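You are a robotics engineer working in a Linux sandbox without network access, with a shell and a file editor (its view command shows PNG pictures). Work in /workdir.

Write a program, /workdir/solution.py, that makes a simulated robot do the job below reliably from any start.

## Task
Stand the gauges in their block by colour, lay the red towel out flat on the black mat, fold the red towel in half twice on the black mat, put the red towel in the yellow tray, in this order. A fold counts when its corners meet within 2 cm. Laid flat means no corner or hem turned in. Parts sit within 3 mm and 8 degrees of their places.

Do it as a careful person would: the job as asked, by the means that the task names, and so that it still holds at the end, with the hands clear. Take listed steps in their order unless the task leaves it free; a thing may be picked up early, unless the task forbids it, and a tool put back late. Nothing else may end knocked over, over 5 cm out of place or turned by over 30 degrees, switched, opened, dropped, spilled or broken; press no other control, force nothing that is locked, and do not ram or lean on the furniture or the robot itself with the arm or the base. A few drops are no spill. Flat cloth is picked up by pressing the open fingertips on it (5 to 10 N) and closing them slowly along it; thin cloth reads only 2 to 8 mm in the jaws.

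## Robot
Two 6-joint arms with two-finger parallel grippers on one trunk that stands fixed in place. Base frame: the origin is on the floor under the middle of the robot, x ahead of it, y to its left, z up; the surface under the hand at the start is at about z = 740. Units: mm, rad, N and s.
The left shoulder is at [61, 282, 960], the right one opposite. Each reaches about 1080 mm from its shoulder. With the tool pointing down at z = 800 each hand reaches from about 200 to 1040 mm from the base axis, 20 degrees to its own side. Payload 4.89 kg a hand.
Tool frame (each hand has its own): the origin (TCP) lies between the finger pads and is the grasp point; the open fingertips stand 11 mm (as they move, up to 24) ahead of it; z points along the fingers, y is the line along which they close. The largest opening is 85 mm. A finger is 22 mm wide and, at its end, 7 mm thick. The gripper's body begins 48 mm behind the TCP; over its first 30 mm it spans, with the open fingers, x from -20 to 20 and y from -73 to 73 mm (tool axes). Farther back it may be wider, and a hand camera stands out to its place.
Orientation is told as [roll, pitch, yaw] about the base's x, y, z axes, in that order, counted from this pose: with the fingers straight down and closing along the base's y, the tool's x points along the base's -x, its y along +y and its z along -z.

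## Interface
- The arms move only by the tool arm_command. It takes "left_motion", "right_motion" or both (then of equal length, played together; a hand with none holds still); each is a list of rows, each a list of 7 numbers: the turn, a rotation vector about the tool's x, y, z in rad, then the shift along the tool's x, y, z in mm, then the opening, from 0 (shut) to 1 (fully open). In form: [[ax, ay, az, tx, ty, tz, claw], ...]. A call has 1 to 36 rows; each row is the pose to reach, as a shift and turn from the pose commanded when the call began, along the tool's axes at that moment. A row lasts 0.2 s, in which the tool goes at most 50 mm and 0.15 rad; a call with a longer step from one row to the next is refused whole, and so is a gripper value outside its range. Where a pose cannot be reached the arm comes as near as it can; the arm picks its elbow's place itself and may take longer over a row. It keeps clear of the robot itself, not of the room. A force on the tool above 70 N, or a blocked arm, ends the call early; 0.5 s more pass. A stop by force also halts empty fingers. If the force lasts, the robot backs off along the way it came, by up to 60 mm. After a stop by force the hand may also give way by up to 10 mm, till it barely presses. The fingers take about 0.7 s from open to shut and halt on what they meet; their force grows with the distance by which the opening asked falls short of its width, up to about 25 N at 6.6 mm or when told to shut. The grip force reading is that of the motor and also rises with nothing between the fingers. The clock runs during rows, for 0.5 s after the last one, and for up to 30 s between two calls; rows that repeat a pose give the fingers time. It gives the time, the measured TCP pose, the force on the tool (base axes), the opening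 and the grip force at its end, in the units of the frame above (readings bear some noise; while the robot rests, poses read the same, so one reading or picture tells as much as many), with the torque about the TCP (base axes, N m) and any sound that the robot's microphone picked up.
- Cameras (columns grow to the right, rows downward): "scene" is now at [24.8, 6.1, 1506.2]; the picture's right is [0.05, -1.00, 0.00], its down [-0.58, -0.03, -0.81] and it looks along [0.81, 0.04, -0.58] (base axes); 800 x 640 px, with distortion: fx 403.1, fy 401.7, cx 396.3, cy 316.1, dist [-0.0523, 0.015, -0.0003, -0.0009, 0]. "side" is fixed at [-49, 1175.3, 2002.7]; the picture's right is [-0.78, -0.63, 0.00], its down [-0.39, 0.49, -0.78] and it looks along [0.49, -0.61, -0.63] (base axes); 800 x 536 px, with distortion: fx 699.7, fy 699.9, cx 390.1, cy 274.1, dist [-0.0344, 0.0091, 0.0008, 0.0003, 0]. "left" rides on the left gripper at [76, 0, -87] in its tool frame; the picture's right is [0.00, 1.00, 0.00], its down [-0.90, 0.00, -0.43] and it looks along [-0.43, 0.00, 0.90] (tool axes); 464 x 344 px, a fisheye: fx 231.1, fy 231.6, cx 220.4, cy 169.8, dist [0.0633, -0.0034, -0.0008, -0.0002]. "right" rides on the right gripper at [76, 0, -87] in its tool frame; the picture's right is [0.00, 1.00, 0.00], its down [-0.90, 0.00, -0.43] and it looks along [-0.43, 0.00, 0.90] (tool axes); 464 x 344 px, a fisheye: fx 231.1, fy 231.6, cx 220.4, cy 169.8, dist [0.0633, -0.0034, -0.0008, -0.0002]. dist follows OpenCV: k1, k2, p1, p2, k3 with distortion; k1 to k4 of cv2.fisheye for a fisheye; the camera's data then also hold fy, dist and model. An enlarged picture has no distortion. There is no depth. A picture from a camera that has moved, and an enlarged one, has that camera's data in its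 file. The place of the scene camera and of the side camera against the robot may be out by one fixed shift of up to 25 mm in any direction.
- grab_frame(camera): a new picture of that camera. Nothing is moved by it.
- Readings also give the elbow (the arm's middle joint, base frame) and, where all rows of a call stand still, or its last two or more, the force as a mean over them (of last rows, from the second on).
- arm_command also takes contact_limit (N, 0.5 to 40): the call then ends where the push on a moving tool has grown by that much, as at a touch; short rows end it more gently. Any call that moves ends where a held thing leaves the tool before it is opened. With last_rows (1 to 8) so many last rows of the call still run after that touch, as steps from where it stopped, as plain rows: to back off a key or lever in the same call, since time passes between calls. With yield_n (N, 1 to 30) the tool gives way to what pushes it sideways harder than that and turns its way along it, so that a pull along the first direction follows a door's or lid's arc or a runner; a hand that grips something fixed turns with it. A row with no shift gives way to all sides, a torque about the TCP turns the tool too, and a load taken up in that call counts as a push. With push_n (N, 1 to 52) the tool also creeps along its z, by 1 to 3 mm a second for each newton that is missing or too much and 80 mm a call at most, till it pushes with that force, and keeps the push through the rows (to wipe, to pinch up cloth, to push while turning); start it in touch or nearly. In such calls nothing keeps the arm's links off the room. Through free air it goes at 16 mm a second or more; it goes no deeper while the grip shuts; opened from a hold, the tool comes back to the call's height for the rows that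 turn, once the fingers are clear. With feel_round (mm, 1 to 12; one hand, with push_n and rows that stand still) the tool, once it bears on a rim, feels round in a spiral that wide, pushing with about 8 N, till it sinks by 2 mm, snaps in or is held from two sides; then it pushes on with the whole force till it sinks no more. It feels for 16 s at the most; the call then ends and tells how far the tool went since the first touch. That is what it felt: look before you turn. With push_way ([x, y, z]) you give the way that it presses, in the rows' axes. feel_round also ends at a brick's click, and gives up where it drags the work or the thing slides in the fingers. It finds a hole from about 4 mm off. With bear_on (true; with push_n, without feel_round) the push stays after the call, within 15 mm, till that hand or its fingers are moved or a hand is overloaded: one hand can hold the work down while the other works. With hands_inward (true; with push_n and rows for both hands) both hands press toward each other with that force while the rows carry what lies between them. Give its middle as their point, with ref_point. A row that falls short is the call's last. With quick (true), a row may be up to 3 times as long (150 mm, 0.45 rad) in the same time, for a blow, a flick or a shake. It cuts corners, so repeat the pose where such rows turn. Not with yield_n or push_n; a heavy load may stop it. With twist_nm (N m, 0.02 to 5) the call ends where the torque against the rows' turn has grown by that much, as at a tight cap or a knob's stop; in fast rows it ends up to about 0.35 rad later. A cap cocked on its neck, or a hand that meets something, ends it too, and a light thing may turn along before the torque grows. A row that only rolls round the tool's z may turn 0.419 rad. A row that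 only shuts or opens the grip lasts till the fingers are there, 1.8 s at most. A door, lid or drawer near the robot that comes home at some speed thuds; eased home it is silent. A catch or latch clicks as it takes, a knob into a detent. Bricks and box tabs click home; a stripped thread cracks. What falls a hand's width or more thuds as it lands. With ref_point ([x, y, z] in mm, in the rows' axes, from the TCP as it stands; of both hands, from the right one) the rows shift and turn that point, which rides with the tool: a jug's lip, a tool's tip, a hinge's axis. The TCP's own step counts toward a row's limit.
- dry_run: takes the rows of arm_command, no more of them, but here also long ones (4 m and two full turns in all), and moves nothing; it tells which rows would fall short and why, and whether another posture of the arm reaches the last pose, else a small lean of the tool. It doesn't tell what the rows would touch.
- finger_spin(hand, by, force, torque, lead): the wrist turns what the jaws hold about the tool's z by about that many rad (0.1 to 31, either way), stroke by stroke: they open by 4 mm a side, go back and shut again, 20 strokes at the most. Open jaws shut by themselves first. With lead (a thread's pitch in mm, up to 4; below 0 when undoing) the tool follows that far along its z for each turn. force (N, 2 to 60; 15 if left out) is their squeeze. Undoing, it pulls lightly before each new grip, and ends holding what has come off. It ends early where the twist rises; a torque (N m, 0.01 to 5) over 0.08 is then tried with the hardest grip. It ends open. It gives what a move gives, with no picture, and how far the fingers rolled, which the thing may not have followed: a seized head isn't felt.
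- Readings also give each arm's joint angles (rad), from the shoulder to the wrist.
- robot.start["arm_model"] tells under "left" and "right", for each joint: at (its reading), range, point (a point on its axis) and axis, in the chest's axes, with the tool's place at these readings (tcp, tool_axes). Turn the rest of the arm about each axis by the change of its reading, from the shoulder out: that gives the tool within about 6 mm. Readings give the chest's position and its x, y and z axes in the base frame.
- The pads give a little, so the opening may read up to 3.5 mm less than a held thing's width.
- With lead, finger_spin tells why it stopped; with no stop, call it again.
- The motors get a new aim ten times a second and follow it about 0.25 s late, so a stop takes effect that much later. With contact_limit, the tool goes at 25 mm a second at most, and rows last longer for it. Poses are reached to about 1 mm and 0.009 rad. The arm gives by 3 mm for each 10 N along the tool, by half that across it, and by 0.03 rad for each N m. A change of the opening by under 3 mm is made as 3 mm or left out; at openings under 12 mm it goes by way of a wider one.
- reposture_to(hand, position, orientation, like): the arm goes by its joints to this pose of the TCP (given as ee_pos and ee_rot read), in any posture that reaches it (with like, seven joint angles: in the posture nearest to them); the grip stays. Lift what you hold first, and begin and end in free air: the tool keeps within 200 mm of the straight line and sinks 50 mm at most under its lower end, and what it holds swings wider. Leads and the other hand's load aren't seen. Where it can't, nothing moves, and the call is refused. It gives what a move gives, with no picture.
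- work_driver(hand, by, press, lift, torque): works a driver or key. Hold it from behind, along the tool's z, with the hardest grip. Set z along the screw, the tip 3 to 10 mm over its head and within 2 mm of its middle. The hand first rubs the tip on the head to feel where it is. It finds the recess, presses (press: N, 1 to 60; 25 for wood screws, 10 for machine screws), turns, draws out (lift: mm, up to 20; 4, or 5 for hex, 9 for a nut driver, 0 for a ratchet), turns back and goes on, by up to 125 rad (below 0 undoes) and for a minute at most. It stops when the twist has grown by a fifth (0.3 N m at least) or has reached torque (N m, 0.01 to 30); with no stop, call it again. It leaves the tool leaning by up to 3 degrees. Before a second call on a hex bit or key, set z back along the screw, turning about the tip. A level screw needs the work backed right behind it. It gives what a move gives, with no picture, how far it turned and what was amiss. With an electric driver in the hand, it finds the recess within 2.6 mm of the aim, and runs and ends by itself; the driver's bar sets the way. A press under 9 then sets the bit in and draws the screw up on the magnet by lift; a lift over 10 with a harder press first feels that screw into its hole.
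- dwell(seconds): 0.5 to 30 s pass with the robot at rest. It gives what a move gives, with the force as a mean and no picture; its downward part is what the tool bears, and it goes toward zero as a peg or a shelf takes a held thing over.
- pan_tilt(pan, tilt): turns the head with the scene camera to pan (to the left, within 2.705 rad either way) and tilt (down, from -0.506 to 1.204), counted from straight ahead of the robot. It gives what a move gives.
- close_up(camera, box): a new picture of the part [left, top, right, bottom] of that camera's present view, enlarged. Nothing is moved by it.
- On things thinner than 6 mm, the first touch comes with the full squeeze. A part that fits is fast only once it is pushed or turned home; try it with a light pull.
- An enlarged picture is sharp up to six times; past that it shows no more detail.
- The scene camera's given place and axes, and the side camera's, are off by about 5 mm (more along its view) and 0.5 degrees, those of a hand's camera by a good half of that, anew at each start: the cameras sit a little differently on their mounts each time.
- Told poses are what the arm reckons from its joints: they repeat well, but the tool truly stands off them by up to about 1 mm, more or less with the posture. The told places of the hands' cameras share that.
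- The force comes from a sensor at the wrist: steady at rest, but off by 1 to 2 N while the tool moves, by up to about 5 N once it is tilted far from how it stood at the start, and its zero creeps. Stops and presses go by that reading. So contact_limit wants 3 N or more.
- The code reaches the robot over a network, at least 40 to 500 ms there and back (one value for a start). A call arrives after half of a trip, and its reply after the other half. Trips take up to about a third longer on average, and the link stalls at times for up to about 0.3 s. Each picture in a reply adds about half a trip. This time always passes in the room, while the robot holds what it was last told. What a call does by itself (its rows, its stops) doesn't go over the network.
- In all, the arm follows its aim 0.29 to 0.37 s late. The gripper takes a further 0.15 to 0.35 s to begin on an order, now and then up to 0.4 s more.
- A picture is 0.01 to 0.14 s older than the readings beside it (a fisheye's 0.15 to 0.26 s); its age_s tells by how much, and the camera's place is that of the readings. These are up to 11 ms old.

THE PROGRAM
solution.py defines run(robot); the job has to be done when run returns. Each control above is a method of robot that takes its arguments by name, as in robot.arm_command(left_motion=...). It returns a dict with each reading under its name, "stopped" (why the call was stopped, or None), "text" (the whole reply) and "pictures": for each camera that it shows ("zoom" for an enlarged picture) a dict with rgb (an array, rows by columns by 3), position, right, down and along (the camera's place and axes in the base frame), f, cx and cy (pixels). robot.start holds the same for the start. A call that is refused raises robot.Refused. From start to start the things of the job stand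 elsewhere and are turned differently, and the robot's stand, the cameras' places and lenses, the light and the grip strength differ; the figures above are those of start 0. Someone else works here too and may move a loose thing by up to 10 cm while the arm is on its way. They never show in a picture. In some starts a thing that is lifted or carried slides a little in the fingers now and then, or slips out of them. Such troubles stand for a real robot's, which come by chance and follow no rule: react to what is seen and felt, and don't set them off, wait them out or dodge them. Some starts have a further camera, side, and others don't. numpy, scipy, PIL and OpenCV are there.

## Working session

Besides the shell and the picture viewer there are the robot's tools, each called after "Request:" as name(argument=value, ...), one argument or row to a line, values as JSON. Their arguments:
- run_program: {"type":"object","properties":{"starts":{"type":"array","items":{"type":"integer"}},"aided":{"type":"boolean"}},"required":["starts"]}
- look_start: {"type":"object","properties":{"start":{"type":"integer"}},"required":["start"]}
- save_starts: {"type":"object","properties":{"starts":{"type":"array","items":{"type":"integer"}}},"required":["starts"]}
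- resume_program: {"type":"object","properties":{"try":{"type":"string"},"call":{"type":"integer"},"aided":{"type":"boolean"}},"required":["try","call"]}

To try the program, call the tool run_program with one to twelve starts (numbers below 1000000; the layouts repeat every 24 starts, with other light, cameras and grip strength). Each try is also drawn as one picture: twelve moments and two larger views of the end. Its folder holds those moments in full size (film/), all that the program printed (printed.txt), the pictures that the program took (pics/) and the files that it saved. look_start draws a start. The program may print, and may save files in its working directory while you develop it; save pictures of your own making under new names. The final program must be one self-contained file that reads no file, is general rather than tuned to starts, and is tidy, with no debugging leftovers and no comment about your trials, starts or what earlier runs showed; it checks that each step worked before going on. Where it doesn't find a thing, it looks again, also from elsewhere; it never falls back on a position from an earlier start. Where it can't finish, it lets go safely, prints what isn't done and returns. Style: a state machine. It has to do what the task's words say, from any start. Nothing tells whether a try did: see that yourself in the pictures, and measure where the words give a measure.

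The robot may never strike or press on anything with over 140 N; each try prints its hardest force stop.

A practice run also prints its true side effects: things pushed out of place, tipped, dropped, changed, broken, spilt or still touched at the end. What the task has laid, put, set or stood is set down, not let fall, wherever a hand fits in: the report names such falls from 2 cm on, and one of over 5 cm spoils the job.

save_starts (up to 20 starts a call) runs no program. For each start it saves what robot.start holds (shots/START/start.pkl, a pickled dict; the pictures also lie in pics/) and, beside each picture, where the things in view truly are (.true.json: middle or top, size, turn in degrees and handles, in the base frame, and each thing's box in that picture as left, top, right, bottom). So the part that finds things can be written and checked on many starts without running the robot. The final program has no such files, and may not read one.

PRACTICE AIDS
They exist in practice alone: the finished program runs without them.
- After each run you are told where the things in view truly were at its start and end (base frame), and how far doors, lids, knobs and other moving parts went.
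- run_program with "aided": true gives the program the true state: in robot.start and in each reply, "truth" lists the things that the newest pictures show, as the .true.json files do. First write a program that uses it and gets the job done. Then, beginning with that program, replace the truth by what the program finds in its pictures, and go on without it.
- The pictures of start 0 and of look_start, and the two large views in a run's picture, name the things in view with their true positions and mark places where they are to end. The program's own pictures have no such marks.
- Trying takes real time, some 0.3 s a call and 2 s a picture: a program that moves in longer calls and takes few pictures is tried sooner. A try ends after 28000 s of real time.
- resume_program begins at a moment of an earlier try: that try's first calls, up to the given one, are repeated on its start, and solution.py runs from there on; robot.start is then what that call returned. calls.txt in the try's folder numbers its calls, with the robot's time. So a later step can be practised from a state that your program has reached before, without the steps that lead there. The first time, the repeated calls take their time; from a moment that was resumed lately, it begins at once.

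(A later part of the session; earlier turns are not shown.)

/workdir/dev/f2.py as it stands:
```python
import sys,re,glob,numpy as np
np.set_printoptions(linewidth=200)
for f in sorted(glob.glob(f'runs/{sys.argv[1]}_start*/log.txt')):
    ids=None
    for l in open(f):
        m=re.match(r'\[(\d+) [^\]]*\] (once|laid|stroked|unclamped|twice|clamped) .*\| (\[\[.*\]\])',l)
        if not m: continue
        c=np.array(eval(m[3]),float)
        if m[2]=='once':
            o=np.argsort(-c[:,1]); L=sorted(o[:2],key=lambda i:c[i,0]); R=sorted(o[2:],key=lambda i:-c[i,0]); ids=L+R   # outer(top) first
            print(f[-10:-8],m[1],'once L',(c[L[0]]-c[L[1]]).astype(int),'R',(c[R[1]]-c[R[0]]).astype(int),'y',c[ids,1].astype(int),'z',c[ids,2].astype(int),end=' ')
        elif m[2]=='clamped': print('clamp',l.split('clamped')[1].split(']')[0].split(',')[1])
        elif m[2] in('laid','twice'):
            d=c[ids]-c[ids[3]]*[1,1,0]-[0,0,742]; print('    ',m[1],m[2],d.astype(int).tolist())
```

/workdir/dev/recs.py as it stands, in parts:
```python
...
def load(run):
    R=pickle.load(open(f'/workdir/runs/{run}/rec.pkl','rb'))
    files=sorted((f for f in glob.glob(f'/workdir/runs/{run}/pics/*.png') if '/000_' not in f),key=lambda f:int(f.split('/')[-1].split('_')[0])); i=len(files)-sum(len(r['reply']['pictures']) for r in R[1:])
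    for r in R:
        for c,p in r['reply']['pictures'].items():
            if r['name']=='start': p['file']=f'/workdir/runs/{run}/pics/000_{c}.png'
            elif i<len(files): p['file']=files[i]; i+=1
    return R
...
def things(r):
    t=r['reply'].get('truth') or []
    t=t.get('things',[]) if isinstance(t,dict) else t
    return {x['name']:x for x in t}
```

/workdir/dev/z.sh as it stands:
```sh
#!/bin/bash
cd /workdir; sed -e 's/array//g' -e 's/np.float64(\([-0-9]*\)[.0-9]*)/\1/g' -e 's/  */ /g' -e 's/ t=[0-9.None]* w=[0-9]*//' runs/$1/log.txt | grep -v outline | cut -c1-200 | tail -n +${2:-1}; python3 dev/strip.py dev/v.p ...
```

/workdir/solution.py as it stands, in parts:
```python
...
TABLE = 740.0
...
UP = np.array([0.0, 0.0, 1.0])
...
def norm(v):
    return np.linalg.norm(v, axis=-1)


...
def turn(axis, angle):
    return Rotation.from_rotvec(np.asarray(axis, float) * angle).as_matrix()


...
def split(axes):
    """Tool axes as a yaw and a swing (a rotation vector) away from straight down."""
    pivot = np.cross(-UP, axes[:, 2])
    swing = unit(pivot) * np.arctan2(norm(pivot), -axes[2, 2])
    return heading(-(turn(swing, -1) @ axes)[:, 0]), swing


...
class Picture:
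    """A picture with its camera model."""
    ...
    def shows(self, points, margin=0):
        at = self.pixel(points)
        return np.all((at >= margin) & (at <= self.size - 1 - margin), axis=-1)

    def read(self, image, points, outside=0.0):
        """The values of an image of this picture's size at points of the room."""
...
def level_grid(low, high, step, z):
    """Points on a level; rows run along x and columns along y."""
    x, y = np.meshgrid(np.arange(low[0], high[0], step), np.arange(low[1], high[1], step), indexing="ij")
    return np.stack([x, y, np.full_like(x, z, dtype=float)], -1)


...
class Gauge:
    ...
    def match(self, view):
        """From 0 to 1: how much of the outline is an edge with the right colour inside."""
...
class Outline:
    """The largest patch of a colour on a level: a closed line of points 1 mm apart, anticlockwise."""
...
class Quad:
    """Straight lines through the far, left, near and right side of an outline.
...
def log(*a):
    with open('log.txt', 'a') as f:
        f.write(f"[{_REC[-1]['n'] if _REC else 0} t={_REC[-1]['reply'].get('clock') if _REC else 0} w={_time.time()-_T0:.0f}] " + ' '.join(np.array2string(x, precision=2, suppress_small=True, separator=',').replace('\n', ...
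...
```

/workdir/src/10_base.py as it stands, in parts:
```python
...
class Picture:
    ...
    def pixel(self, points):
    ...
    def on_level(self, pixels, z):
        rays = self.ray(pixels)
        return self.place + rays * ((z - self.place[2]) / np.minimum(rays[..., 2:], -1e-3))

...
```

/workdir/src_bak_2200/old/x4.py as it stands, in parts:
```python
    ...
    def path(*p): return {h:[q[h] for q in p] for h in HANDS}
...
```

View /workdir/dev/v.png

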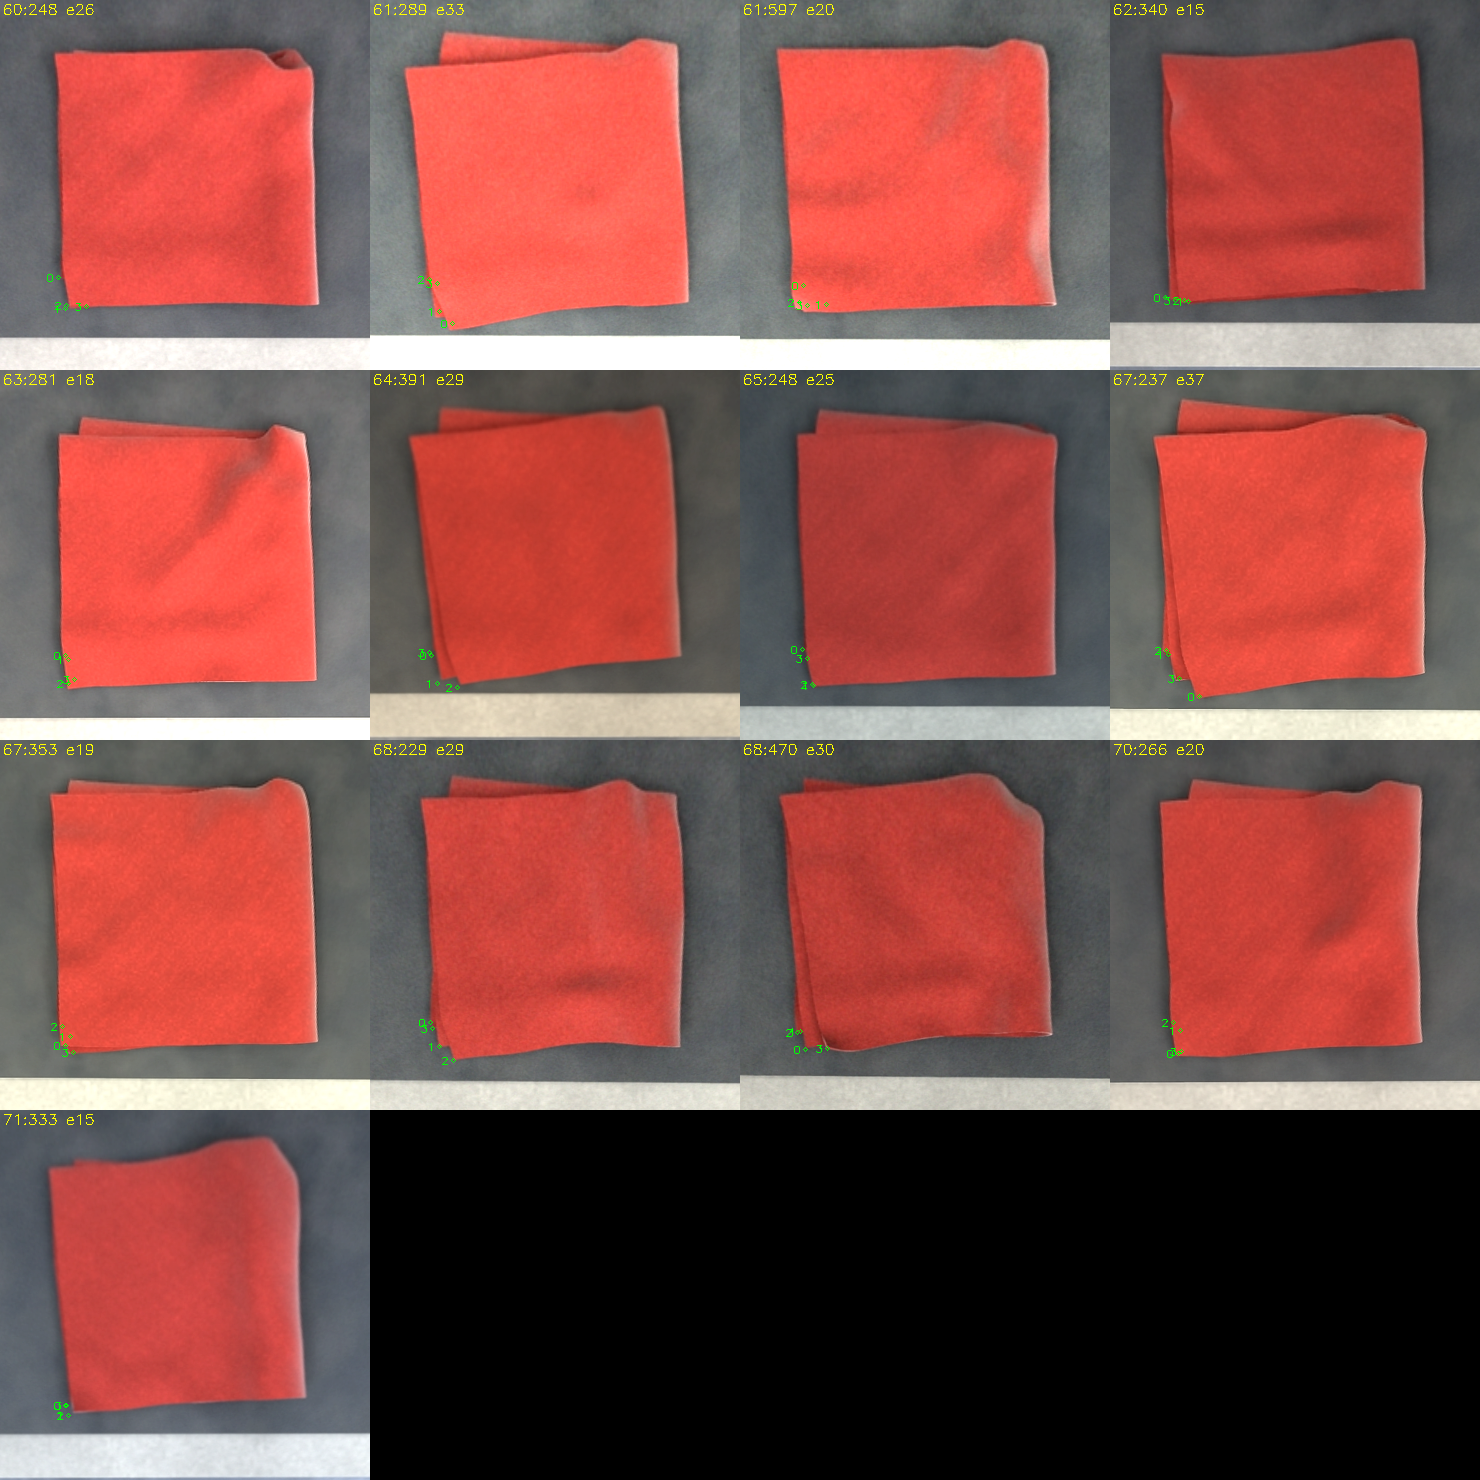

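```bash
cd /workdir && cat dev/recs.py; python3 - <<'E'
import sys,re,numpy as np; sys.path[:0]=['/workdir','/workdir/dev']
import recs
np.set_printoptions(linewidth=200,precision=1,suppress=True)
for s,n in ((61,278),(64,380),(67,226),(68,218),(68,459),(70,255),(62,329),(71,322)):
    R=recs.load(f'043_start{s}'); c0=np.array(recs.things(R[n])['red towel']['own_corners']); L=np.array(R[n]['reply']['left_ee_pos']); k=np.argmin(c0[:,1])
    print(s,n,'others y',np.sort(c0[:,1]-L[1])[1:], 'top',[ (np.array(recs.things(R[m])['red towel']['own_corners'])[k]-L*[1,1,0]-[0,0,742]).round().astype(int).tolist() for m in (n,n+3,n+4,n+5,n+7,n+8)], np.array(R[n+5]['reply']['right_ee_pos'])-L*[1,1,0],R[n+5]['reply']['right_wrist_force'])
E
sed -e 's/ t=[0-9.None]* w=[0-9]*//' runs/043_start69/log.txt | grep -n -E "black|check|STATE check|RETRY" | cut -c1-170 | tail -22
```

```text
import pickle,glob,sys,cv2,numpy as np
def load(run):
    R=pickle.load(open(f'/workdir/runs/{run}/rec.pkl','rb'))
    files=sorted((f for f in glob.glob(f'/workdir/runs/{run}/pics/*.png') if '/000_' not in f),key=lambda f:int(f.split('/')[-1].split('_')[0])); i=len(files)-sum(len(r['reply']['pictures']) for r in R[1:])
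    for r in R:
        for c,p in r['reply']['pictures'].items():
            if r['name']=='start': p['file']=f'/workdir/runs/{run}/pics/000_{c}.png'
            elif i<len(files): p['file']=files[i]; i+=1
    return R
def pic(r,Picture,c=None):
    p=dict(r['reply']['pictures'][c] if c else next(iter(r['reply']['pictures'].values())))
    p['rgb']=cv2.imread(p['file'])[...,::-1].copy() if p.get('rgb') is None else cv2.imdecode(p['rgb'],1)
    return Picture(p)
def things(r):
    t=r['reply'].get('truth') or []
    t=t.get('things',[]) if isinstance(t,dict) else t
    return {x['name']:x for x in t}
61 278 others y [137. 142. 145.] top [[-21, 104, 4], [-20, 101, 4], [-21, 98, 4], [-21, 124, 7], [-22, 125, 6], [-18, 132, 2]] [ 17.  101.3 772.2] [-0.5, -5.3, 4.3]
64 380 others y [136.9 137.9 141.9] top [[-18, 110, 1], [-18, 108, 1], [-19, 102, 1], [-17, 121, 6], [-17, 122, 5], [-16, 123, 1]] [ 19.  103.3 771.1] [0.4, -3.8, 4.2]
67 226 others y [132.7 142.7 144.7] top [[-14, 108, 4], [-15, 109, 4], [-16, 105, 3], [-8, 119, 18], [-13, 118, 12], [-14, 123, 5]] [ 18.3 102.2 771.2] [-0.1, -3.1, 3.4]
68 218 others y [138.8 142.8 142.8] top [[-9, 108, 1], [-9, 108, 1], [-11, 104, 1], [-9, 128, 5], [-9, 128, 5], [-7, 130, 1]] [ 18.5 102.3 770.9] [0.7, -2.3, 4.0]
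68 459 others y [139.4 140.4 143.4] top [[-3, 114, 19], [-3, 113, 19], [-4, 106, 19], [-4, 119, 14], [-4, 119, 13], [-1, 120, 19]] [ 18.2 102.5 771.4] [1.2, -3.8, 4.0]
70 255 others y [136.1 140.1 144.1] top [[-11, 118, 1], [-11, 118, 1], [-12, 114, 1], [-6, 141, 5], [-6, 141, 4], [-5, 142, 4]] [ 17.5 102.5 770.8] [-0.7, -4.5, 4.4]
62 329 others y [130. 133. 138.] top [[-12, 116, 6], [-12, 115, 6], [-15, 106, 6], [-8, 135, 15], [-8, 136, 14], [-8, 137, 8]] [ 16.9 103.1 770.9] [1.0, -1.6, 2.6]
71 322 others y [132.6 135.6 136.6] top [[-8, 114, 11], [-9, 114, 10], [-11, 106, 10], [-5, 129, 18], [-6, 130, 16], [-5, 132, 14]] [ 18.5 102.7 772.2] [1.7, -4.3, 4.5]
159:[264] RETRY the fingers met something on their way to the black gauge 
162:[269] survey black [834.63,393.94,750.  ] tilt 90.00 head 75.95 score 0.50 | true [-0.8 ,-0.76,-1.  ] 90
164:[269] STATE check_gauges
165:[273] check red [947.46,368.82,787.59] tilt 1.70 head -126.63 score 1.00 | true [ 0.63, 0.06,-1.41] 0
166:[273] check orange [947.3 ,318.79,788.54] tilt 2.28 head 3.41 score 0.97 | true [-1.09,-0.24,-0.46] 0
167:[273] check yellow [947.01,269.55,788.16] tilt 0.56 head 137.67 score 1.00 | true [ 0.09,-0.52,-0.84] 0
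168:[273] check green [894.78,368.3 ,787.19] tilt 5.93 head 178.46 score 0.74 | true [ 2.81,-0.73,-1.75] 0
169:[273] check blue [893.14,318.75,786.64] tilt 0.73 head -61.17 score 0.83 | true [ 0.08,-0.14,-2.36] 0
170:[273] check black [893.71,269.33,782.74] tilt 5.44 head 60.85 score 0.06 | true [  60.25,-116.5 ,  21.79] 90
173:[277] survey black [834.99,393.93,750.  ] tilt 90.00 head 77.16 score 0.45 | true [-0.23,-0.82,-1.  ] 90
175:[277] STATE check_gauges
176:[281] check black [894.12,269.67,783.49] tilt 6.45 head 48.11 score 0.06 | true [  60.37,-116.17,  22.56] 90
179:[285] survey black [834.47,393.79,750.  ] tilt 90.00 head 76.92 score 0.51 | true [-0.79,-0.95,-1.  ] 90
181:[285] STATE check_gauges
182:[289] check black [893.83,268.62,784.31] tilt 3.14 head 34.39 score 0.05 | true [  60.37,-116.69,  23.33] 90
185:[293] survey black [834.9 ,393.71,750.  ] tilt 90.00 head 76.26 score 0.50 | true [-0.48,-1.01,-1.  ] 90
187:[293] STATE check_gauges
188:[297] check black [894.47,269.81,782.88] tilt 8.67 head 46.88 score 0.05 | true [  60.44,-116.29,  22.  ] 90
191:[301] survey black [834.73,394.13,750.  ] tilt 90.00 head 76.40 score 0.49 | true [-0.62,-0.59,-1.  ] 90
193:[301] STATE check_gauges
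194:[305] check black [893.53,268.64,784.12] tilt 3.43 head 4.25 score 0.05 | true [  59.93,-116.4 ,  23.14] 90
197:[309] survey black [835.4 ,391.83,760.79] tilt 154.71 head -42.82 score 0.43 | true [-0.73, 9.73,18.83] 90
```

```bash
cd /workdir && sed -e 's/ t=[0-9.None]* w=[0-9]*//' -e 's/  */ /g' runs/043_start66/log.txt | awk -F'[][]' '$2>150' | grep -E "STATE (open|lay|smooth|turn)|RETRY|hems|stretched|outline" | sed -E 's/\|.*//' | cut -c1-90 | awk '{printf "%s; ", $0} END {print ""}' | sed -e 's/STATE //g' -e 's/outline //g' -e 's/ True//g' | cut -c1-6000
```

```text
[154] right 0.21 ; [154] open_towel; [154] hems []; [163] left 0.32 False ; [174] left 0.38 False ; [183] left 0.49 ; [186] lay_towel; [190] stretched 292.12 0.00 0.84 [-0.5,-0.9,-0.1] [-0.3, 1.2,-0.5] ; [196] left 0.89 ; [196] smooth_towel; [202] left 1.01 ; [202] turn_out_corners; [208] left 1.00 ; [208] turn_out_corners; [214] left 1.00 ; [214] turn_out_corners; [220] left 1.00 ; [220] smooth_towel; [226] left 1.02 ; [226] smooth_towel; [232] left 1.01 ; [232] smooth_towel; [238] left 1.02 ; [238] open_towel; [247] left 0.51 False ; [256] left 0.64 ; [259] lay_towel; [263] stretched 280.94 0.00 0.82 [-0.3,-1.7,-0.4] [ 0. , 2.1,-0.6] ; [269] left 0.90 ; [269] smooth_towel; [275] left 1.01 ; [275] turn_out_corners; [281] left 1.00 ; [281] turn_out_corners; [287] left 1.00 ; [287] smooth_towel; [293] left 1.02 ; [293] smooth_towel; [299] left 1.01 ; [299] smooth_towel; [305] left 1.02 ; [305] open_towel; [314] left 0.38 False ; [319] RETRY the towel has slipped from the fingers ; [327] left 0.28 ; [327] open_towel; [333] RETRY the towel has slipped from the fingers ; [341] left 0.31 ; [341] open_towel; [347] RETRY the towel has slipped from the fingers ; [355] left 0.23 ; [355] open_towel; [361] RETRY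 the towel has slipped from the fingers ; [369] left 0.26 ; [369] open_towel; [375] RETRY the towel has slipped from the fingers ; [383] left 0.22 ; [383] open_towel; [389] RETRY the towel has slipped from the fingers ; [397] left 0.26 ; [397] open_towel; [406] left 0.30 False ; [413] RETRY the towel has slipped from the fingers ; [422] left 0.32 ; [422] open_towel; [428] RETRY the towel has slipped from the fingers ; [436] left 0.19 ; [436] open_towel; [442] RETRY the towel has slipped from the fingers ; [450] left 0.22 ; [450] open_towel; [456] RETRY the towel has slipped from the fingers ; [464] left 0.30 ; [464] open_towel; [470] RETRY the towel has slipped from the fingers ; [478] left 0.27 ; [478] open_towel; [484] RETRY the towel has slipped from the fingers ; [492] left 0.28 ; [492] open_towel; [498] RETRY the towel has slipped from the fingers ; [506] left 0.24 ; [506] open_towel; [512] RETRY the towel has slipped from the fingers ; [520] left 0.35 ; [520] open_towel; [526] RETRY the towel has slipped from the fingers ; [534] left 0.38 ; [534] open_towel; [539] RETRY the towel has slipped from the fingers ; [547] left 0.43 ; [547] open_towel; [553] RETRY the towel has slipped from the fingers ; [561] left 0.32 ; [561] open_towel; [567] RETRY the towel has slipped from the fingers ; [575] left 0.32 ; [575] open_towel; [581] RETRY the towel has slipped from the fingers ; [589] left 0.28 ; [589] open_towel; [594] RETRY the towel has slipped from the fingers ; [602] left 0.31 ; 
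```

```bash
cd /workdir && python3 - <<'E'
import sys,re,numpy as np; sys.path[:0]=['/workdir','/workdir/dev']
import recs
np.set_printoptions(linewidth=200,precision=1,suppress=True)
R=recs.load('043_start66')
def show(n):
    r=R[n]['reply']; 
    if R[n]['name']!='arm_command': return
    t=recs.things(R[n]).get('red towel')
    print(n,list(R[n]['args'])[:3],np.array(r['right_ee_pos']),'w',r['right_grip_width'],r['right_grasp_force'],np.array(r['right_wrist_force']),r['stopped'], t and np.array(t['own_corners'])[:,2].astype(int))
for n in list(range(155,163))+list(range(306,320))+list(range(328,334))+list(range(342,348))+list(range(384,390))+list(range(548,554)): show(n)
E
sed -e 's/ t=[0-9.None]* w=[0-9]*//' runs/043_start69/log.txt | sed -n 100,160p | grep -E "black|RETRY|short" | cut -c1-150 | head -24
```

```text
155 ['right_motion'] [ 741.9 -192.9  774. ] w 48.0 0.1 [-0.4 -0.1  0.2] None [741 746 757 741]
156 ['right_motion', 'push_n', 'bear_on'] [ 741.9 -192.4  766.3] w 2.4 22.6 [-2.6 -1.1  8.4] None [741 746 762 741]
157 ['right_motion'] [ 742.  -192.5  777.5] w 2.4 23.0 [-0.1  0.1 -0.6] None [741 746 760 741]
158 ['right_motion'] [ 741.4 -192.5  974.4] w 2.4 22.7 [-0.2 -0.1 -0.7] None [741 764 795 882]
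159 ['right_motion'] [ 722.1  134.1 1212.3] w 2.4 23.0 [-1.1  0.  -0.4] None [ 892  851 1020 1125]
160 ['right_motion'] [ 722.2  134.2 1211.8] w 2.4 22.7 [-1.   0.  -0.6] None [ 893  848 1018 1125]
161 ['right_motion'] [ 759.  -280.8  794.5] w 2.4 22.7 [-0.4  0.1  0. ] None [743 755 765 741]
162 ['left_motion'] [ 759.1 -280.3  794.4] w 2.4 22.8 [-0.7  0.2  0. ] None [743 755 765 741]
306 ['left_motion'] [ 493.5 -590.2 1021.6] w 13.6 0.1 [-0.4 -0.4  0.4] None [743 743 750 743]
307 ['right_motion'] [674.8 232.7 768.8] w 48.8 0.0 [ 0.2 -0.6  0.6] None [743 743 750 743]
308 ['right_motion', 'push_n', 'bear_on'] [675.3 233.4 767.8] w 3.2 4.3 [-0.7 -0.1  7.2] None [743 743 750 743]
309 ['right_motion'] [674.4 232.5 779.6] w 2.8 4.0 [ 0.3 -0.2 -0.5] None [743 743 750 743]
310 ['right_motion'] [672.4 231.3 974.5] w 2.8 3.8 [-0.2 -0.4 -0.9] None [934 741 745 741]
311 ['right_motion'] [ 721.1  134.8 1212.6] w 2.8 3.3 [-0.4 -0.1 -0.3] None [1175  918  787  918]
312 ['right_motion'] [ 760. -280.  795.] w 2.8 3.2 [0.  0.3 0.4] None [757 743 743 744]
313 ['left_motion'] [ 760.  -279.9  795.1] w 2.8 3.4 [-0.3  0.   0.4] None [757 743 743 744]
315 ['left_motion'] [ 760.  -279.9  795.1] w 2.8 3.7 [ 0.  -0.1  0.2] None [757 743 743 744]
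316 ['left_motion', 'push_n', 'bear_on'] [ 759.8 -279.8  795.2] w 2.8 3.4 [-0.1  0.   0.1] None [757 743 743 744]
317 ['left_motion'] [ 760.  -279.8  795.1] w 2.8 3.4 [-0.1 -0.1  0.3] None [757 743 744 744]
318 ['left_motion', 'right_motion'] [ 759.1 -279.3  905.1] w 2.8 3.6 [ 0.1  0.3 -0.6] None [867 743 759 743]
319 ['left_motion', 'right_motion'] [ 679.9 -141.8 1032.2] w 2.8 3.3 [ 0.  -0.7 -1.2] stopped in row 9 (left hand): the held thing left the tool; the commanded pose is now the measured one [995 748 747 754]
328 ['left_motion'] [ 490.2 -590.  1020.1] w 38.8 0.1 [ 0.1 -0.3  0. ] None [756 743 747 751]
329 ['right_motion'] [666.4 -53.4 773.8] w 48.0 0.1 [-0.4 -0.3 -0.1] None [757 743 747 749]
330 ['right_motion', 'push_n', 'bear_on'] [667.  -52.8 768.6] w 4.4 3.4 [1.1 0.3 6.6] None [757 743 748 746]
331 ['right_motion'] [666.4 -53.  780.1] w 2.4 22.4 [-0.3 -0.6 -0.2] None [757 743 748 749]
332 ['right_motion'] [666.  -53.7 973.8] w 2.4 22.5 [ 0.3  0.1 -0.5] None [743 743 744 905]
333 ['right_motion'] [ 703.9  -55.4 1146.2] w 0.0 18.6 [-0.2  0.  -0.2] stopped in row 11 (right hand): the held thing left the tool; the commanded pose is now the measured one [749 746 753 743]
342 ['left_motion'] [ 490.3 -589.5 1020.5] w 36.0 0.0 [ 0.2 -0.5  0.2] None [751 746 754 743]
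343 ['right_motion'] [ 710.4 -159.6  774.2] w 48.0 0.0 [ 0.4 -0.4  0.3] None [751 744 754 743]
344 ['right_motion', 'push_n', 'bear_on'] [ 710.8 -158.8  769.2] w 6.4 18.9 [0.7 1.4 6.9] None [746 744 757 743]
345 ['right_motion'] [ 710.2 -158.9  780.5] w 2.8 23.3 [ 0.6  0.6 -0.9] None [748 743 756 743]
346 ['right_motion'] [ 709.1 -153.3  965.8] w 4.4 22.9 [  3.8  18.5 -18.9] None [820 854 753 743]
347 ['right_motion'] [ 715.2 -157.1 1098.9] w 0.0 18.9 [ 0.4 -0.8 -0.1] stopped in row 4 (right hand): the held thing left the tool; the commanded pose is now the measured one [743 743 747 743]
384 ['left_motion'] [ 490.3 -589.9 1020.4] w 36.0 0.0 [ 0.  -0.6  0. ] None [759 743 753 749]
385 ['right_motion'] [ 711.6 -113.8  773.8] w 46.8 0.4 [-0.2  0.   0.7] None [764 743 753 749]
386 ['right_motion', 'push_n', 'bear_on'] [ 712.4 -113.8  769.3] w 13.2 22.6 [ 1.3 -1.1  6.5] None [755 743 753 748]
387 ['right_motion'] [ 711.5 -113.8  781.1] w 12.8 21.9 [ 0.3 -0.5 -0.8] None [767 743 753 748]
388 ['right_motion'] [ 711.5 -113.6  974.1] w 12.8 22.1 [ 0.4  0.3 -0.9] None [960 743 752 743]
389 ['right_motion'] [ 721.4  -95.7 1213.5] w 0.0 18.4 [ 0.  -0.5  0. ] stopped in row 8 (right hand): the held thing left the tool; the commanded pose is now the measured one [743 755 751 771]
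548 ['left_motion'] [ 489.7 -589.5 1020.6] w 36.0 0.0 [-0.3 -0.8 -0.6] None [741 743 743 752]
549 ['right_motion'] [ 704.7 -162.1  774.1] w 47.6 0.1 [-0.1 -0.7  0.2] None [741 743 743 752]
550 ['right_motion', 'push_n', 'bear_on'] [ 705.3 -162.6  765.9] w 2.4 22.9 [ 0.1 -1.3  6.4] None [741 743 743 752]
551 ['right_motion'] [ 705.2 -162.6  777.2] w 2.4 23.0 [-0.2 -0.9 -0.1] None [741 743 743 752]
552 ['right_motion'] [ 705.  -161.7  974.6] w 2.4 22.5 [-0.5 -0.5 -0.7] None [935 743 762 732]
553 ['right_motion'] [ 720.9 -103.5 1214.8] w 0.0 18.3 [-0.7 -1.5 -0.6] stopped in row 9 (right hand): the held thing left the tool; the commanded pose is now the measured one [750 743 743 743]
[178] locate black [836.03,393.44,750.  ] tilt 90.00 head 78.07 score 0.46 | true [ 0.97,-1.34,-1.  ] 90
[178] RETRY the black gauge has moved 
[183] survey black [834.84,393.56,750.  ] tilt 90.00 head 76.36 score 0.47 | true [-0.52,-1.16,-1.  ] 90
[183] choose black raise 3.35
[187] locate black [835.72,393.34,750.  ] tilt 90.00 head 78.10 score 0.46 | true [ 0.66,-1.44,-1.  ] 90
[189] locate black [835.38,393.37,750.  ] tilt 90.00 head 79.28 score 0.49 | true [ 0.52,-1.46,-1.  ] 90
[189] pick black raise [838.35,407.46,766.16] 78.10 52.00 28.00
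[192] stopped short 12.66 [-3.7, 1.3,-0.6]
[193] RETRY the fingers met something on their way to the black gauge 
[198] survey black [834.68,393.48,750.  ] tilt 90.00 head 76.83 score 0.47 | true [-0.59,-1.26,-1.  ] 90
[198] choose black raise 3.62
[202] locate black [836.14,393.47,750.  ] tilt 90.00 head 78.30 score 0.46 | true [ 1.12,-1.33,-1.  ] 90
[204] locate black [835.65,393.44,750.  ] tilt 90.00 head 79.60 score 0.49 | true [ 0.84,-1.39,-1.  ] 90
[204] pick black raise [838.57,407.54,766.16] 78.30 52.00 28.00
[207] stopped short 16.87 [-2.8, 2.9, 1.5]
[208] RETRY the fingers met something on their way to the black gauge 
[213] survey black [834.88,393.75,750.  ] tilt 90.00 head 76.74 score 0.49 | true [-0.41,-0.98,-1.  ] 90
[213] choose black raise 3.58
[217] locate black [836.07,393.59,750.  ] tilt 90.00 head 78.16 score 0.52 | true [ 1.02,-1.19,-1.  ] 90
[219] locate black [835.63,393.63,750.  ] tilt 90.00 head 79.61 score 0.53 | true [ 0.83,-1.21,-1.  ] 90
[219] pick black raise [838.59,407.72,766.16] 78.16 52.00 28.00
[222] stopped short 16.85 [-4.2, 2.7, 1.1]
[223] RETRY the fingers met something on their way to the black gauge 
[228] survey black [834.52,394.17,750.  ] tilt 90.00 head 76.01 score 0.54 | true [-0.89,-0.54,-1.  ] 90
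```

```bash
cd /workdir && python3 - <<'E'
import sys,re,numpy as np,cv2; sys.path[:0]=['/workdir','/workdir/dev']
import recs
R=recs.load('043_start66'); ims=[]
for n in (305,314,327,341,355,383,406,422,450,534,575,602):
    p=R[n]['reply']['pictures']; im=cv2.imread(next(iter(p.values()))['file']); im=cv2.resize(im,(400,int(400*im.shape[0]/im.shape[1]))); im=cv2.copyMakeBorder(im,0,max(0,340-im.shape[0]),0,0,0)[:340]
    cv2.putText(im,str(n),(2,14),0,0.5,(0,255,255),1); ims.append(im)
cv2.imwrite('dev/v.png',np.vstack([np.hstack(ims[i:i+4]) for i in (0,4,8)]))
for n in (315,316,317,318,319,320,321,322): r=R[n]['reply']; print(n,r['left_ee_pos'],r['left_grip_width'],r['left_wrist_force'],recs.things(R[n])['red towel']['own_corners'])
for n in (333,347,361,375,389,413,428,442,456,470,484,498,512,526,539,553,567,581,594): r=R[n]['reply']; print(n,np.array(R[n-2]['reply']['right_ee_pos']).astype(int),R[n-1]['reply']['right_wrist_force'],r['stopped'][:30],int(r['right_ee_pos'][2]))
E
```

```text
315 [745.7, 36.2, 770.1] 50.0 [-0.1, 0.5, 0.2] [[773.0, -301.0, 757.0], [753.0, -39.0, 743.0], [823.0, 129.0, 743.0], [733.0, -12.0, 744.0]]
316 [746.7, 36.5, 768.6] 6.4 [1.4, 1.2, 6.8] [[773.0, -301.0, 757.0], [753.0, -39.0, 743.0], [823.0, 129.0, 743.0], [733.0, -11.0, 744.0]]
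317 [745.6, 36.4, 779.3] 2.4 [0.3, 0.6, -0.4] [[773.0, -301.0, 757.0], [753.0, -39.0, 743.0], [823.0, 129.0, 744.0], [733.0, -11.0, 744.0]]
318 [745.5, 36.5, 904.2] 2.4 [0.2, 0.2, -0.3] [[772.0, -301.0, 867.0], [768.0, -72.0, 743.0], [717.0, 68.0, 759.0], [724.0, -26.0, 743.0]]
319 [678.6, 169.2, 1032.1] 0.0 [0.6, 1.1, -0.5] [[692.0, -165.0, 995.0], [754.0, -126.0, 748.0], [703.0, 124.0, 747.0], [692.0, -70.0, 754.0]]
320 [729.2, 168.8, 880.4] 0.0 [0.5, 0.8, 0.0] [[743.0, -165.0, 843.0], [751.0, -131.0, 743.0], [702.0, 124.0, 747.0], [695.0, -74.0, 748.0]]
321 [729.5, 169.3, 782.0] 0.0 [0.3, 0.8, 0.1] [[737.0, -170.0, 756.0], [751.0, -131.0, 743.0], [702.0, 124.0, 747.0], [694.0, -74.0, 751.0]]
322 [729.5, 169.3, 781.9] 36.0 [0.0, 0.5, 0.1] [[734.0, -171.0, 758.0], [751.0, -131.0, 743.0], [702.0, 124.0, 747.0], [694.0, -74.0, 751.0]]
333 [666 -53 780] [0.3, 0.1, -0.5] stopped in row 11 (right hand) 1146
347 [ 710 -158  780] [3.8, 18.5, -18.9] stopped in row 4 (right hand): 1098
361 [ 755 -125  780] [0.2, 0.2, -1.0] stopped in row 8 (right hand): 1212
375 [650 -80 780] [-0.1, 0.0, -0.7] stopped in row 8 (right hand): 1160
389 [ 711 -113  781] [0.4, 0.3, -0.9] stopped in row 8 (right hand): 1213
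413 [760  25 772] [0.4, 0.4, -0.8] stopped in row 5 (right hand): 975
428 [ 732 -178  778] [-0.1, 0.0, -0.6] stopped in row 9 (right hand): 1213
442 [692 -74 780] [6.3, 11.5, -21.7] stopped in row 4 (right hand): 1091
456 [645  87 780] [7.3, -2.6, -17.4] stopped in row 7 (right hand): 1047
470 [677 158 780] [2.0, -3.7, -5.8] stopped in row 12 (right hand) 1094
484 [787 250 782] [-1.2, -2.4, -2.2] stopped in row 4 (right hand): 1018
498 [757 218 781] [-1.0, -11.4, -13.7] stopped in row 6 (right hand): 1061
512 [741  32 782] [0.1, -0.5, -0.9] stopped in row 9 (right hand): 1214
526 [ 714 -106  779] [-0.3, -0.2, -1.2] stopped in row 8 (right hand): 1214
539 [833  12 768] [-10.8, 2.5, -2.7] stopped in row 5 (right hand): 973
553 [ 705 -162  777] [-0.5, -0.5, -0.7] stopped in row 9 (right hand): 1214
567 [ 719 -101  779] [-0.1, -0.6, -0.4] stopped in row 8 (right hand): 1213
581 [654  24 779] [-0.9, -0.9, -1.0] stopped in row 15 (right hand) 1160
594 [730 -69 770] [-0.5, -0.7, -1.1] stopped in row 5 (right hand): 975
```

View /workdir/dev/v.png

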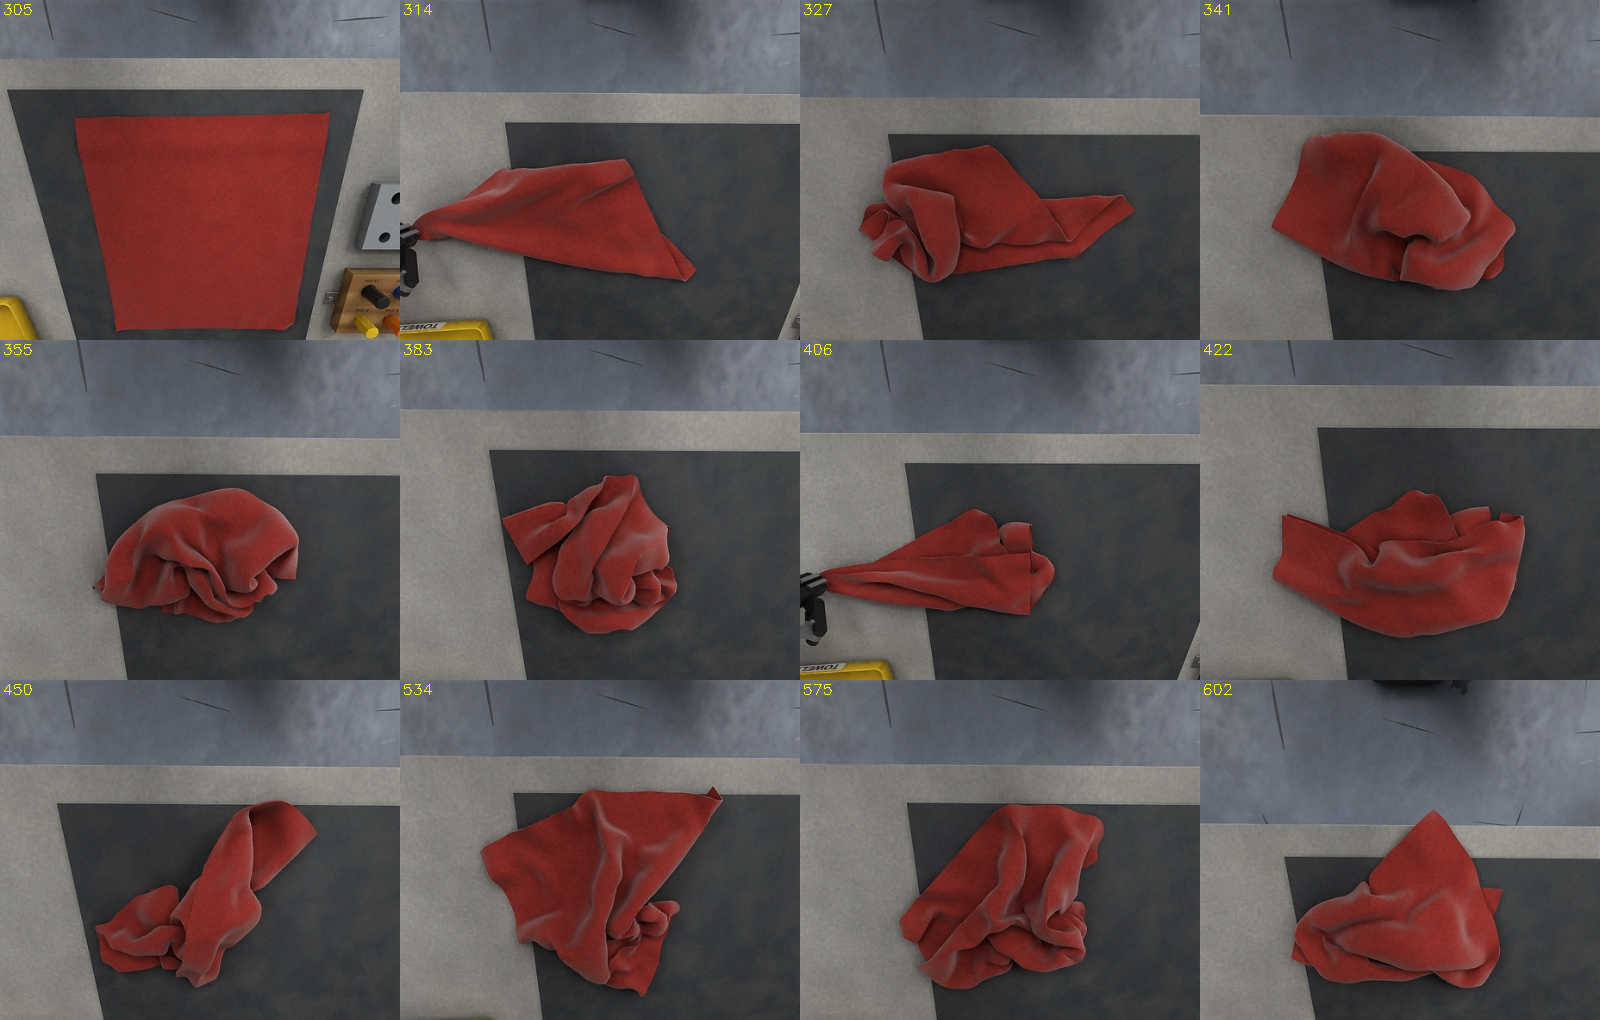

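```bash
cd /workdir
cat > dev/pm.py <<'E'
"""packet measures against truth"""
import sys,glob,re,numpy as np,cv2,pickle; sys.path[:0]=['/workdir','/workdir/dev']
import recs, solution as S
from solution import *
S.log=lambda *a:None; S.terr=lambda n:''; S.tnote=lambda:''
def packets(run,word='twice'):
    for f in sorted(glob.glob(f'/workdir/runs/{run}_start*/log.txt')):
        name=f.split('/')[-2]; R=None
        for l in open(f):
            m=re.match(rf'\[(\d+) [^\]]*\] {word} ',l)
            if not m: continue
            R=R or recs.load(name); n=int(m[1])
            if 'zoom' not in R[n]['reply']['pictures']: continue
            z=dict(R[n]['reply']['pictures']['zoom']); z['rgb']=cv2.imread(z['file'])[:,:,::-1]; v=Picture(z)
            C=np.array(recs.things(R[n])['red towel']['own_corners']); c=C.mean(0)
            g=level_grid((603,c[1]-150),(622,c[1]+10),3,TABLE).reshape(-1,3); col=v.read(v.rgb,g[v.shows(g)]).astype(float); col=col[col.min(1)>0.6*col.max(1)]
            if len(col)>10: v.white=np.median(col,axis=0)
            yield name[-2:],n,v,C,R
def extents(o):
    q=Quad(o); P=(o.points-q.centre)@turn(UP,q.yaw)
    lo,hi=P.min(0),P.max(0)
    hem=P[P[:,0]<lo[0]+45]; left=P[P[:,1]>hi[1]-45]; far=P[P[:,0]>hi[0]-45]
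    return q,np.ptp(left[:,0]),np.ptp(hem[:,1]),np.ptp(far[:,1])
if __name__=='__main__':
    for run in sys.argv[1:]:
        for s,n,v,C,R in packets(run):
            c=C.mean(0); o=Outline(v,'towel',c[:2]-(60,230),c[:2]+(230,60),747.); q,X,Y,Yf=extents(o); D=C@turn(UP,q.yaw)
            print(run,s,n,'err %2.0f dx %2.0f dy %2.0f dz %2.0f | X %.0f Y %.0f Yf %.0f area %.3f bulge %.0f'%(norm(C[:,None]-C).max(),*np.ptp(D,axis=0),X,Y,Yf,o.area/328**2,q.bulge))
E
python3 dev/pm.py 043 038 | sort -k5 -n
```

```text
038 40 90 err 10 dx  7 dy  6 dz  7 | X 167 Y 168 Yf 167 area 0.256 bulge 5
043 62 340 err 15 dx  4 dy 14 dz  7 | X 162 Y 166 Yf 168 area 0.249 bulge 3
043 71 333 err 15 dx  6 dy  5 dz 13 | X 164 Y 153 Yf 161 area 0.238 bulge 10
038 32 99 err 18 dx 17 dy  9 dz  3 | X 175 Y 167 Yf 168 area 0.261 bulge 9
043 63 281 err 18 dx 18 dy  6 dz  3 | X 175 Y 165 Yf 162 area 0.254 bulge 9
043 67 353 err 19 dx 17 dy  7 dz  6 | X 176 Y 168 Yf 167 area 0.264 bulge 6
043 61 597 err 20 dx 13 dy 18 dz  3 | X 172 Y 170 Yf 175 area 0.270 bulge 4
043 70 266 err 20 dx 20 dy  4 dz  3 | X 179 Y 162 Yf 169 area 0.260 bulge 10
038 27 101 err 23 dx 22 dy  4 dz  6 | X 183 Y 169 Yf 167 area 0.267 bulge 15
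043 65 248 err 25 dx 24 dy  6 dz  3 | X 178 Y 162 Yf 168 area 0.260 bulge 11
038 27 165 err 26 dx 12 dy 24 dz  3 | X 173 Y 176 Yf 173 area 0.267 bulge 7
043 60 248 err 26 dx 20 dy 18 dz  3 | X 166 Y 165 Yf 168 area 0.254 bulge 6
038 25 126 err 27 dx 15 dy 25 dz 10 | X 169 Y 169 Yf 162 area 0.248 bulge 11
038 30 119 err 28 dx 13 dy 25 dz  7 | X 171 Y 171 Yf 168 area 0.261 bulge 10
038 38 257 err 28 dx 28 dy 13 dz  7 | X 174 Y 170 Yf 171 area 0.263 bulge 5
038 40 210 err 28 dx 15 dy 21 dz 15 | X 174 Y 168 Yf 171 area 0.259 bulge 7
038 41 136 err 28 dx 22 dy 20 dz 11 | X 182 Y 174 Yf 165 area 0.272 bulge 14
038 35 140 err 29 dx 22 dy 21 dz  5 | X 185 Y 174 Yf 172 area 0.279 bulge 12
043 64 391 err 29 dx 24 dy 16 dz  4 | X 179 Y 160 Yf 168 area 0.255 bulge 13
043 68 229 err 29 dx 25 dy 13 dz  3 | X 182 Y 161 Yf 168 area 0.260 bulge 12
043 68 470 err 30 dx 11 dy 23 dz 18 | X 177 Y 166 Yf 169 area 0.258 bulge 16
038 46 102 err 31 dx 21 dy 24 dz  8 | X 190 Y 176 Yf 173 area 0.286 bulge 13
038 38 138 err 32 dx 10 dy 28 dz 16 | X 170 Y 171 Yf 169 area 0.261 bulge 8
043 61 289 err 33 dx 30 dy 13 dz  1 | X 192 Y 170 Yf 176 area 0.281 bulge 18
043 67 237 err 37 dx 30 dy 22 dz  8 | X 193 Y 168 Yf 176 area 0.278 bulge 13
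```

```bash
cd /workdir && cat > dev/once.py <<'E'
import sys; sys.path[:0]=['/workdir/dev']
from pm import *
tiles=[]
for s,n,v,C,R in packets(sys.argv[1],'once'):
    c=C.mean(0); g=level_grid((560,c[1]-190),(770,c[1]+190),0.7,742); im=np.clip(v.read(v.rgb,g)[::-1,::-1,::-1]*1.3,0,255).astype(np.uint8).copy()
    for k,p in enumerate(C):
        q=(v.on_level(v.pixel(p),742)-g[-1,-1])/-0.7; cv2.circle(im,(int(q[1]),int(q[0])),2,(0,255,0),1)
    d=norm(C[:,None]-C); cv2.putText(im,f'{s}:{n} e{min(max(d[0,1],d[2,3]),max(d[0,3],d[1,2])):.0f}',(2,14),0,0.5,(0,255,255),1); tiles.append(im)
tiles=[tiles[int(i)] for i in sys.argv[2:]] or tiles
tiles+=[np.zeros_like(tiles[0])]*(-len(tiles)%3)
cv2.imwrite('/workdir/dev/v.png',np.vstack([np.hstack(tiles[i:i+3]) for i in range(0,len(tiles),3)]))
E
python3 dev/once.py 043 0 2 3 4 5 6 10 11 12; grep -h -E "halves" runs/043_start*/log.txt | sed -e 's/ t=[0-9.None]* w=[0-9]*//' | cut -c1-130
```

```text
[223] halves ERR1=18 [139.81,144.07] | [[707,-152,743],[699,176,743],[696,182,744],[691,-143,743]] 0.49
[264] halves ERR1=7 [145.55,143.77] | [[694,183,746],[700,186,743],[698,-143,743],[692,-140,745]] 0.48
[572] halves ERR1=17 [142.25,141.46] | [[705,-146,746],[692,-135,744],[698,189,743],[705,179,743]] 0.49
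[315] halves ERR1=15 [136.03,143.31] | [[709,128,761],[699,-189,743],[695,-200,744],[695,127,755]] 0.48
[256] halves ERR1=9 [142.1 ,142.78] | [[699,-135,743],[695,-131,747],[699,195,746],[705,189,743]] 0.48
[366] halves ERR1=10 [140.75,142.5 ] | [[698,-134,743],[697,194,746],[692,187,745],[698,-134,753]] 0.48
[223] halves ERR1=8 [144.32,142.09] | [[697,-135,743],[695,193,743],[691,191,743],[690,-132,743]] 0.48
[212] halves ERR1=7 [142.35,142.1 ] | [[693,198,751],[690,-125,744],[697,-126,743],[697,201,749]] 0.47
[328] halves ERR1=5 [144.2,141.4] | [[691,200,747],[690,-126,744],[695,-127,743],[696,200,746]] 0.48
[204] halves ERR1=6 [141.73,143.45] | [[696,-134,743],[698,195,743],[693,193,743],[690,-132,743]] 0.48
[445] halves ERR1=15 [143.59,135.95] | [[698,195,746],[703,-130,747],[698,-134,751],[694,186,757]] 0.48
[241] halves ERR1=9 [148.74,144.58] | [[691,190,747],[693,-131,743],[700,-136,743],[696,193,748]] 0.47
[308] halves ERR1=10 [141.48,142.11] | [[695,-133,744],[696,189,749],[702,197,747],[697,-130,743]] 0.48
```

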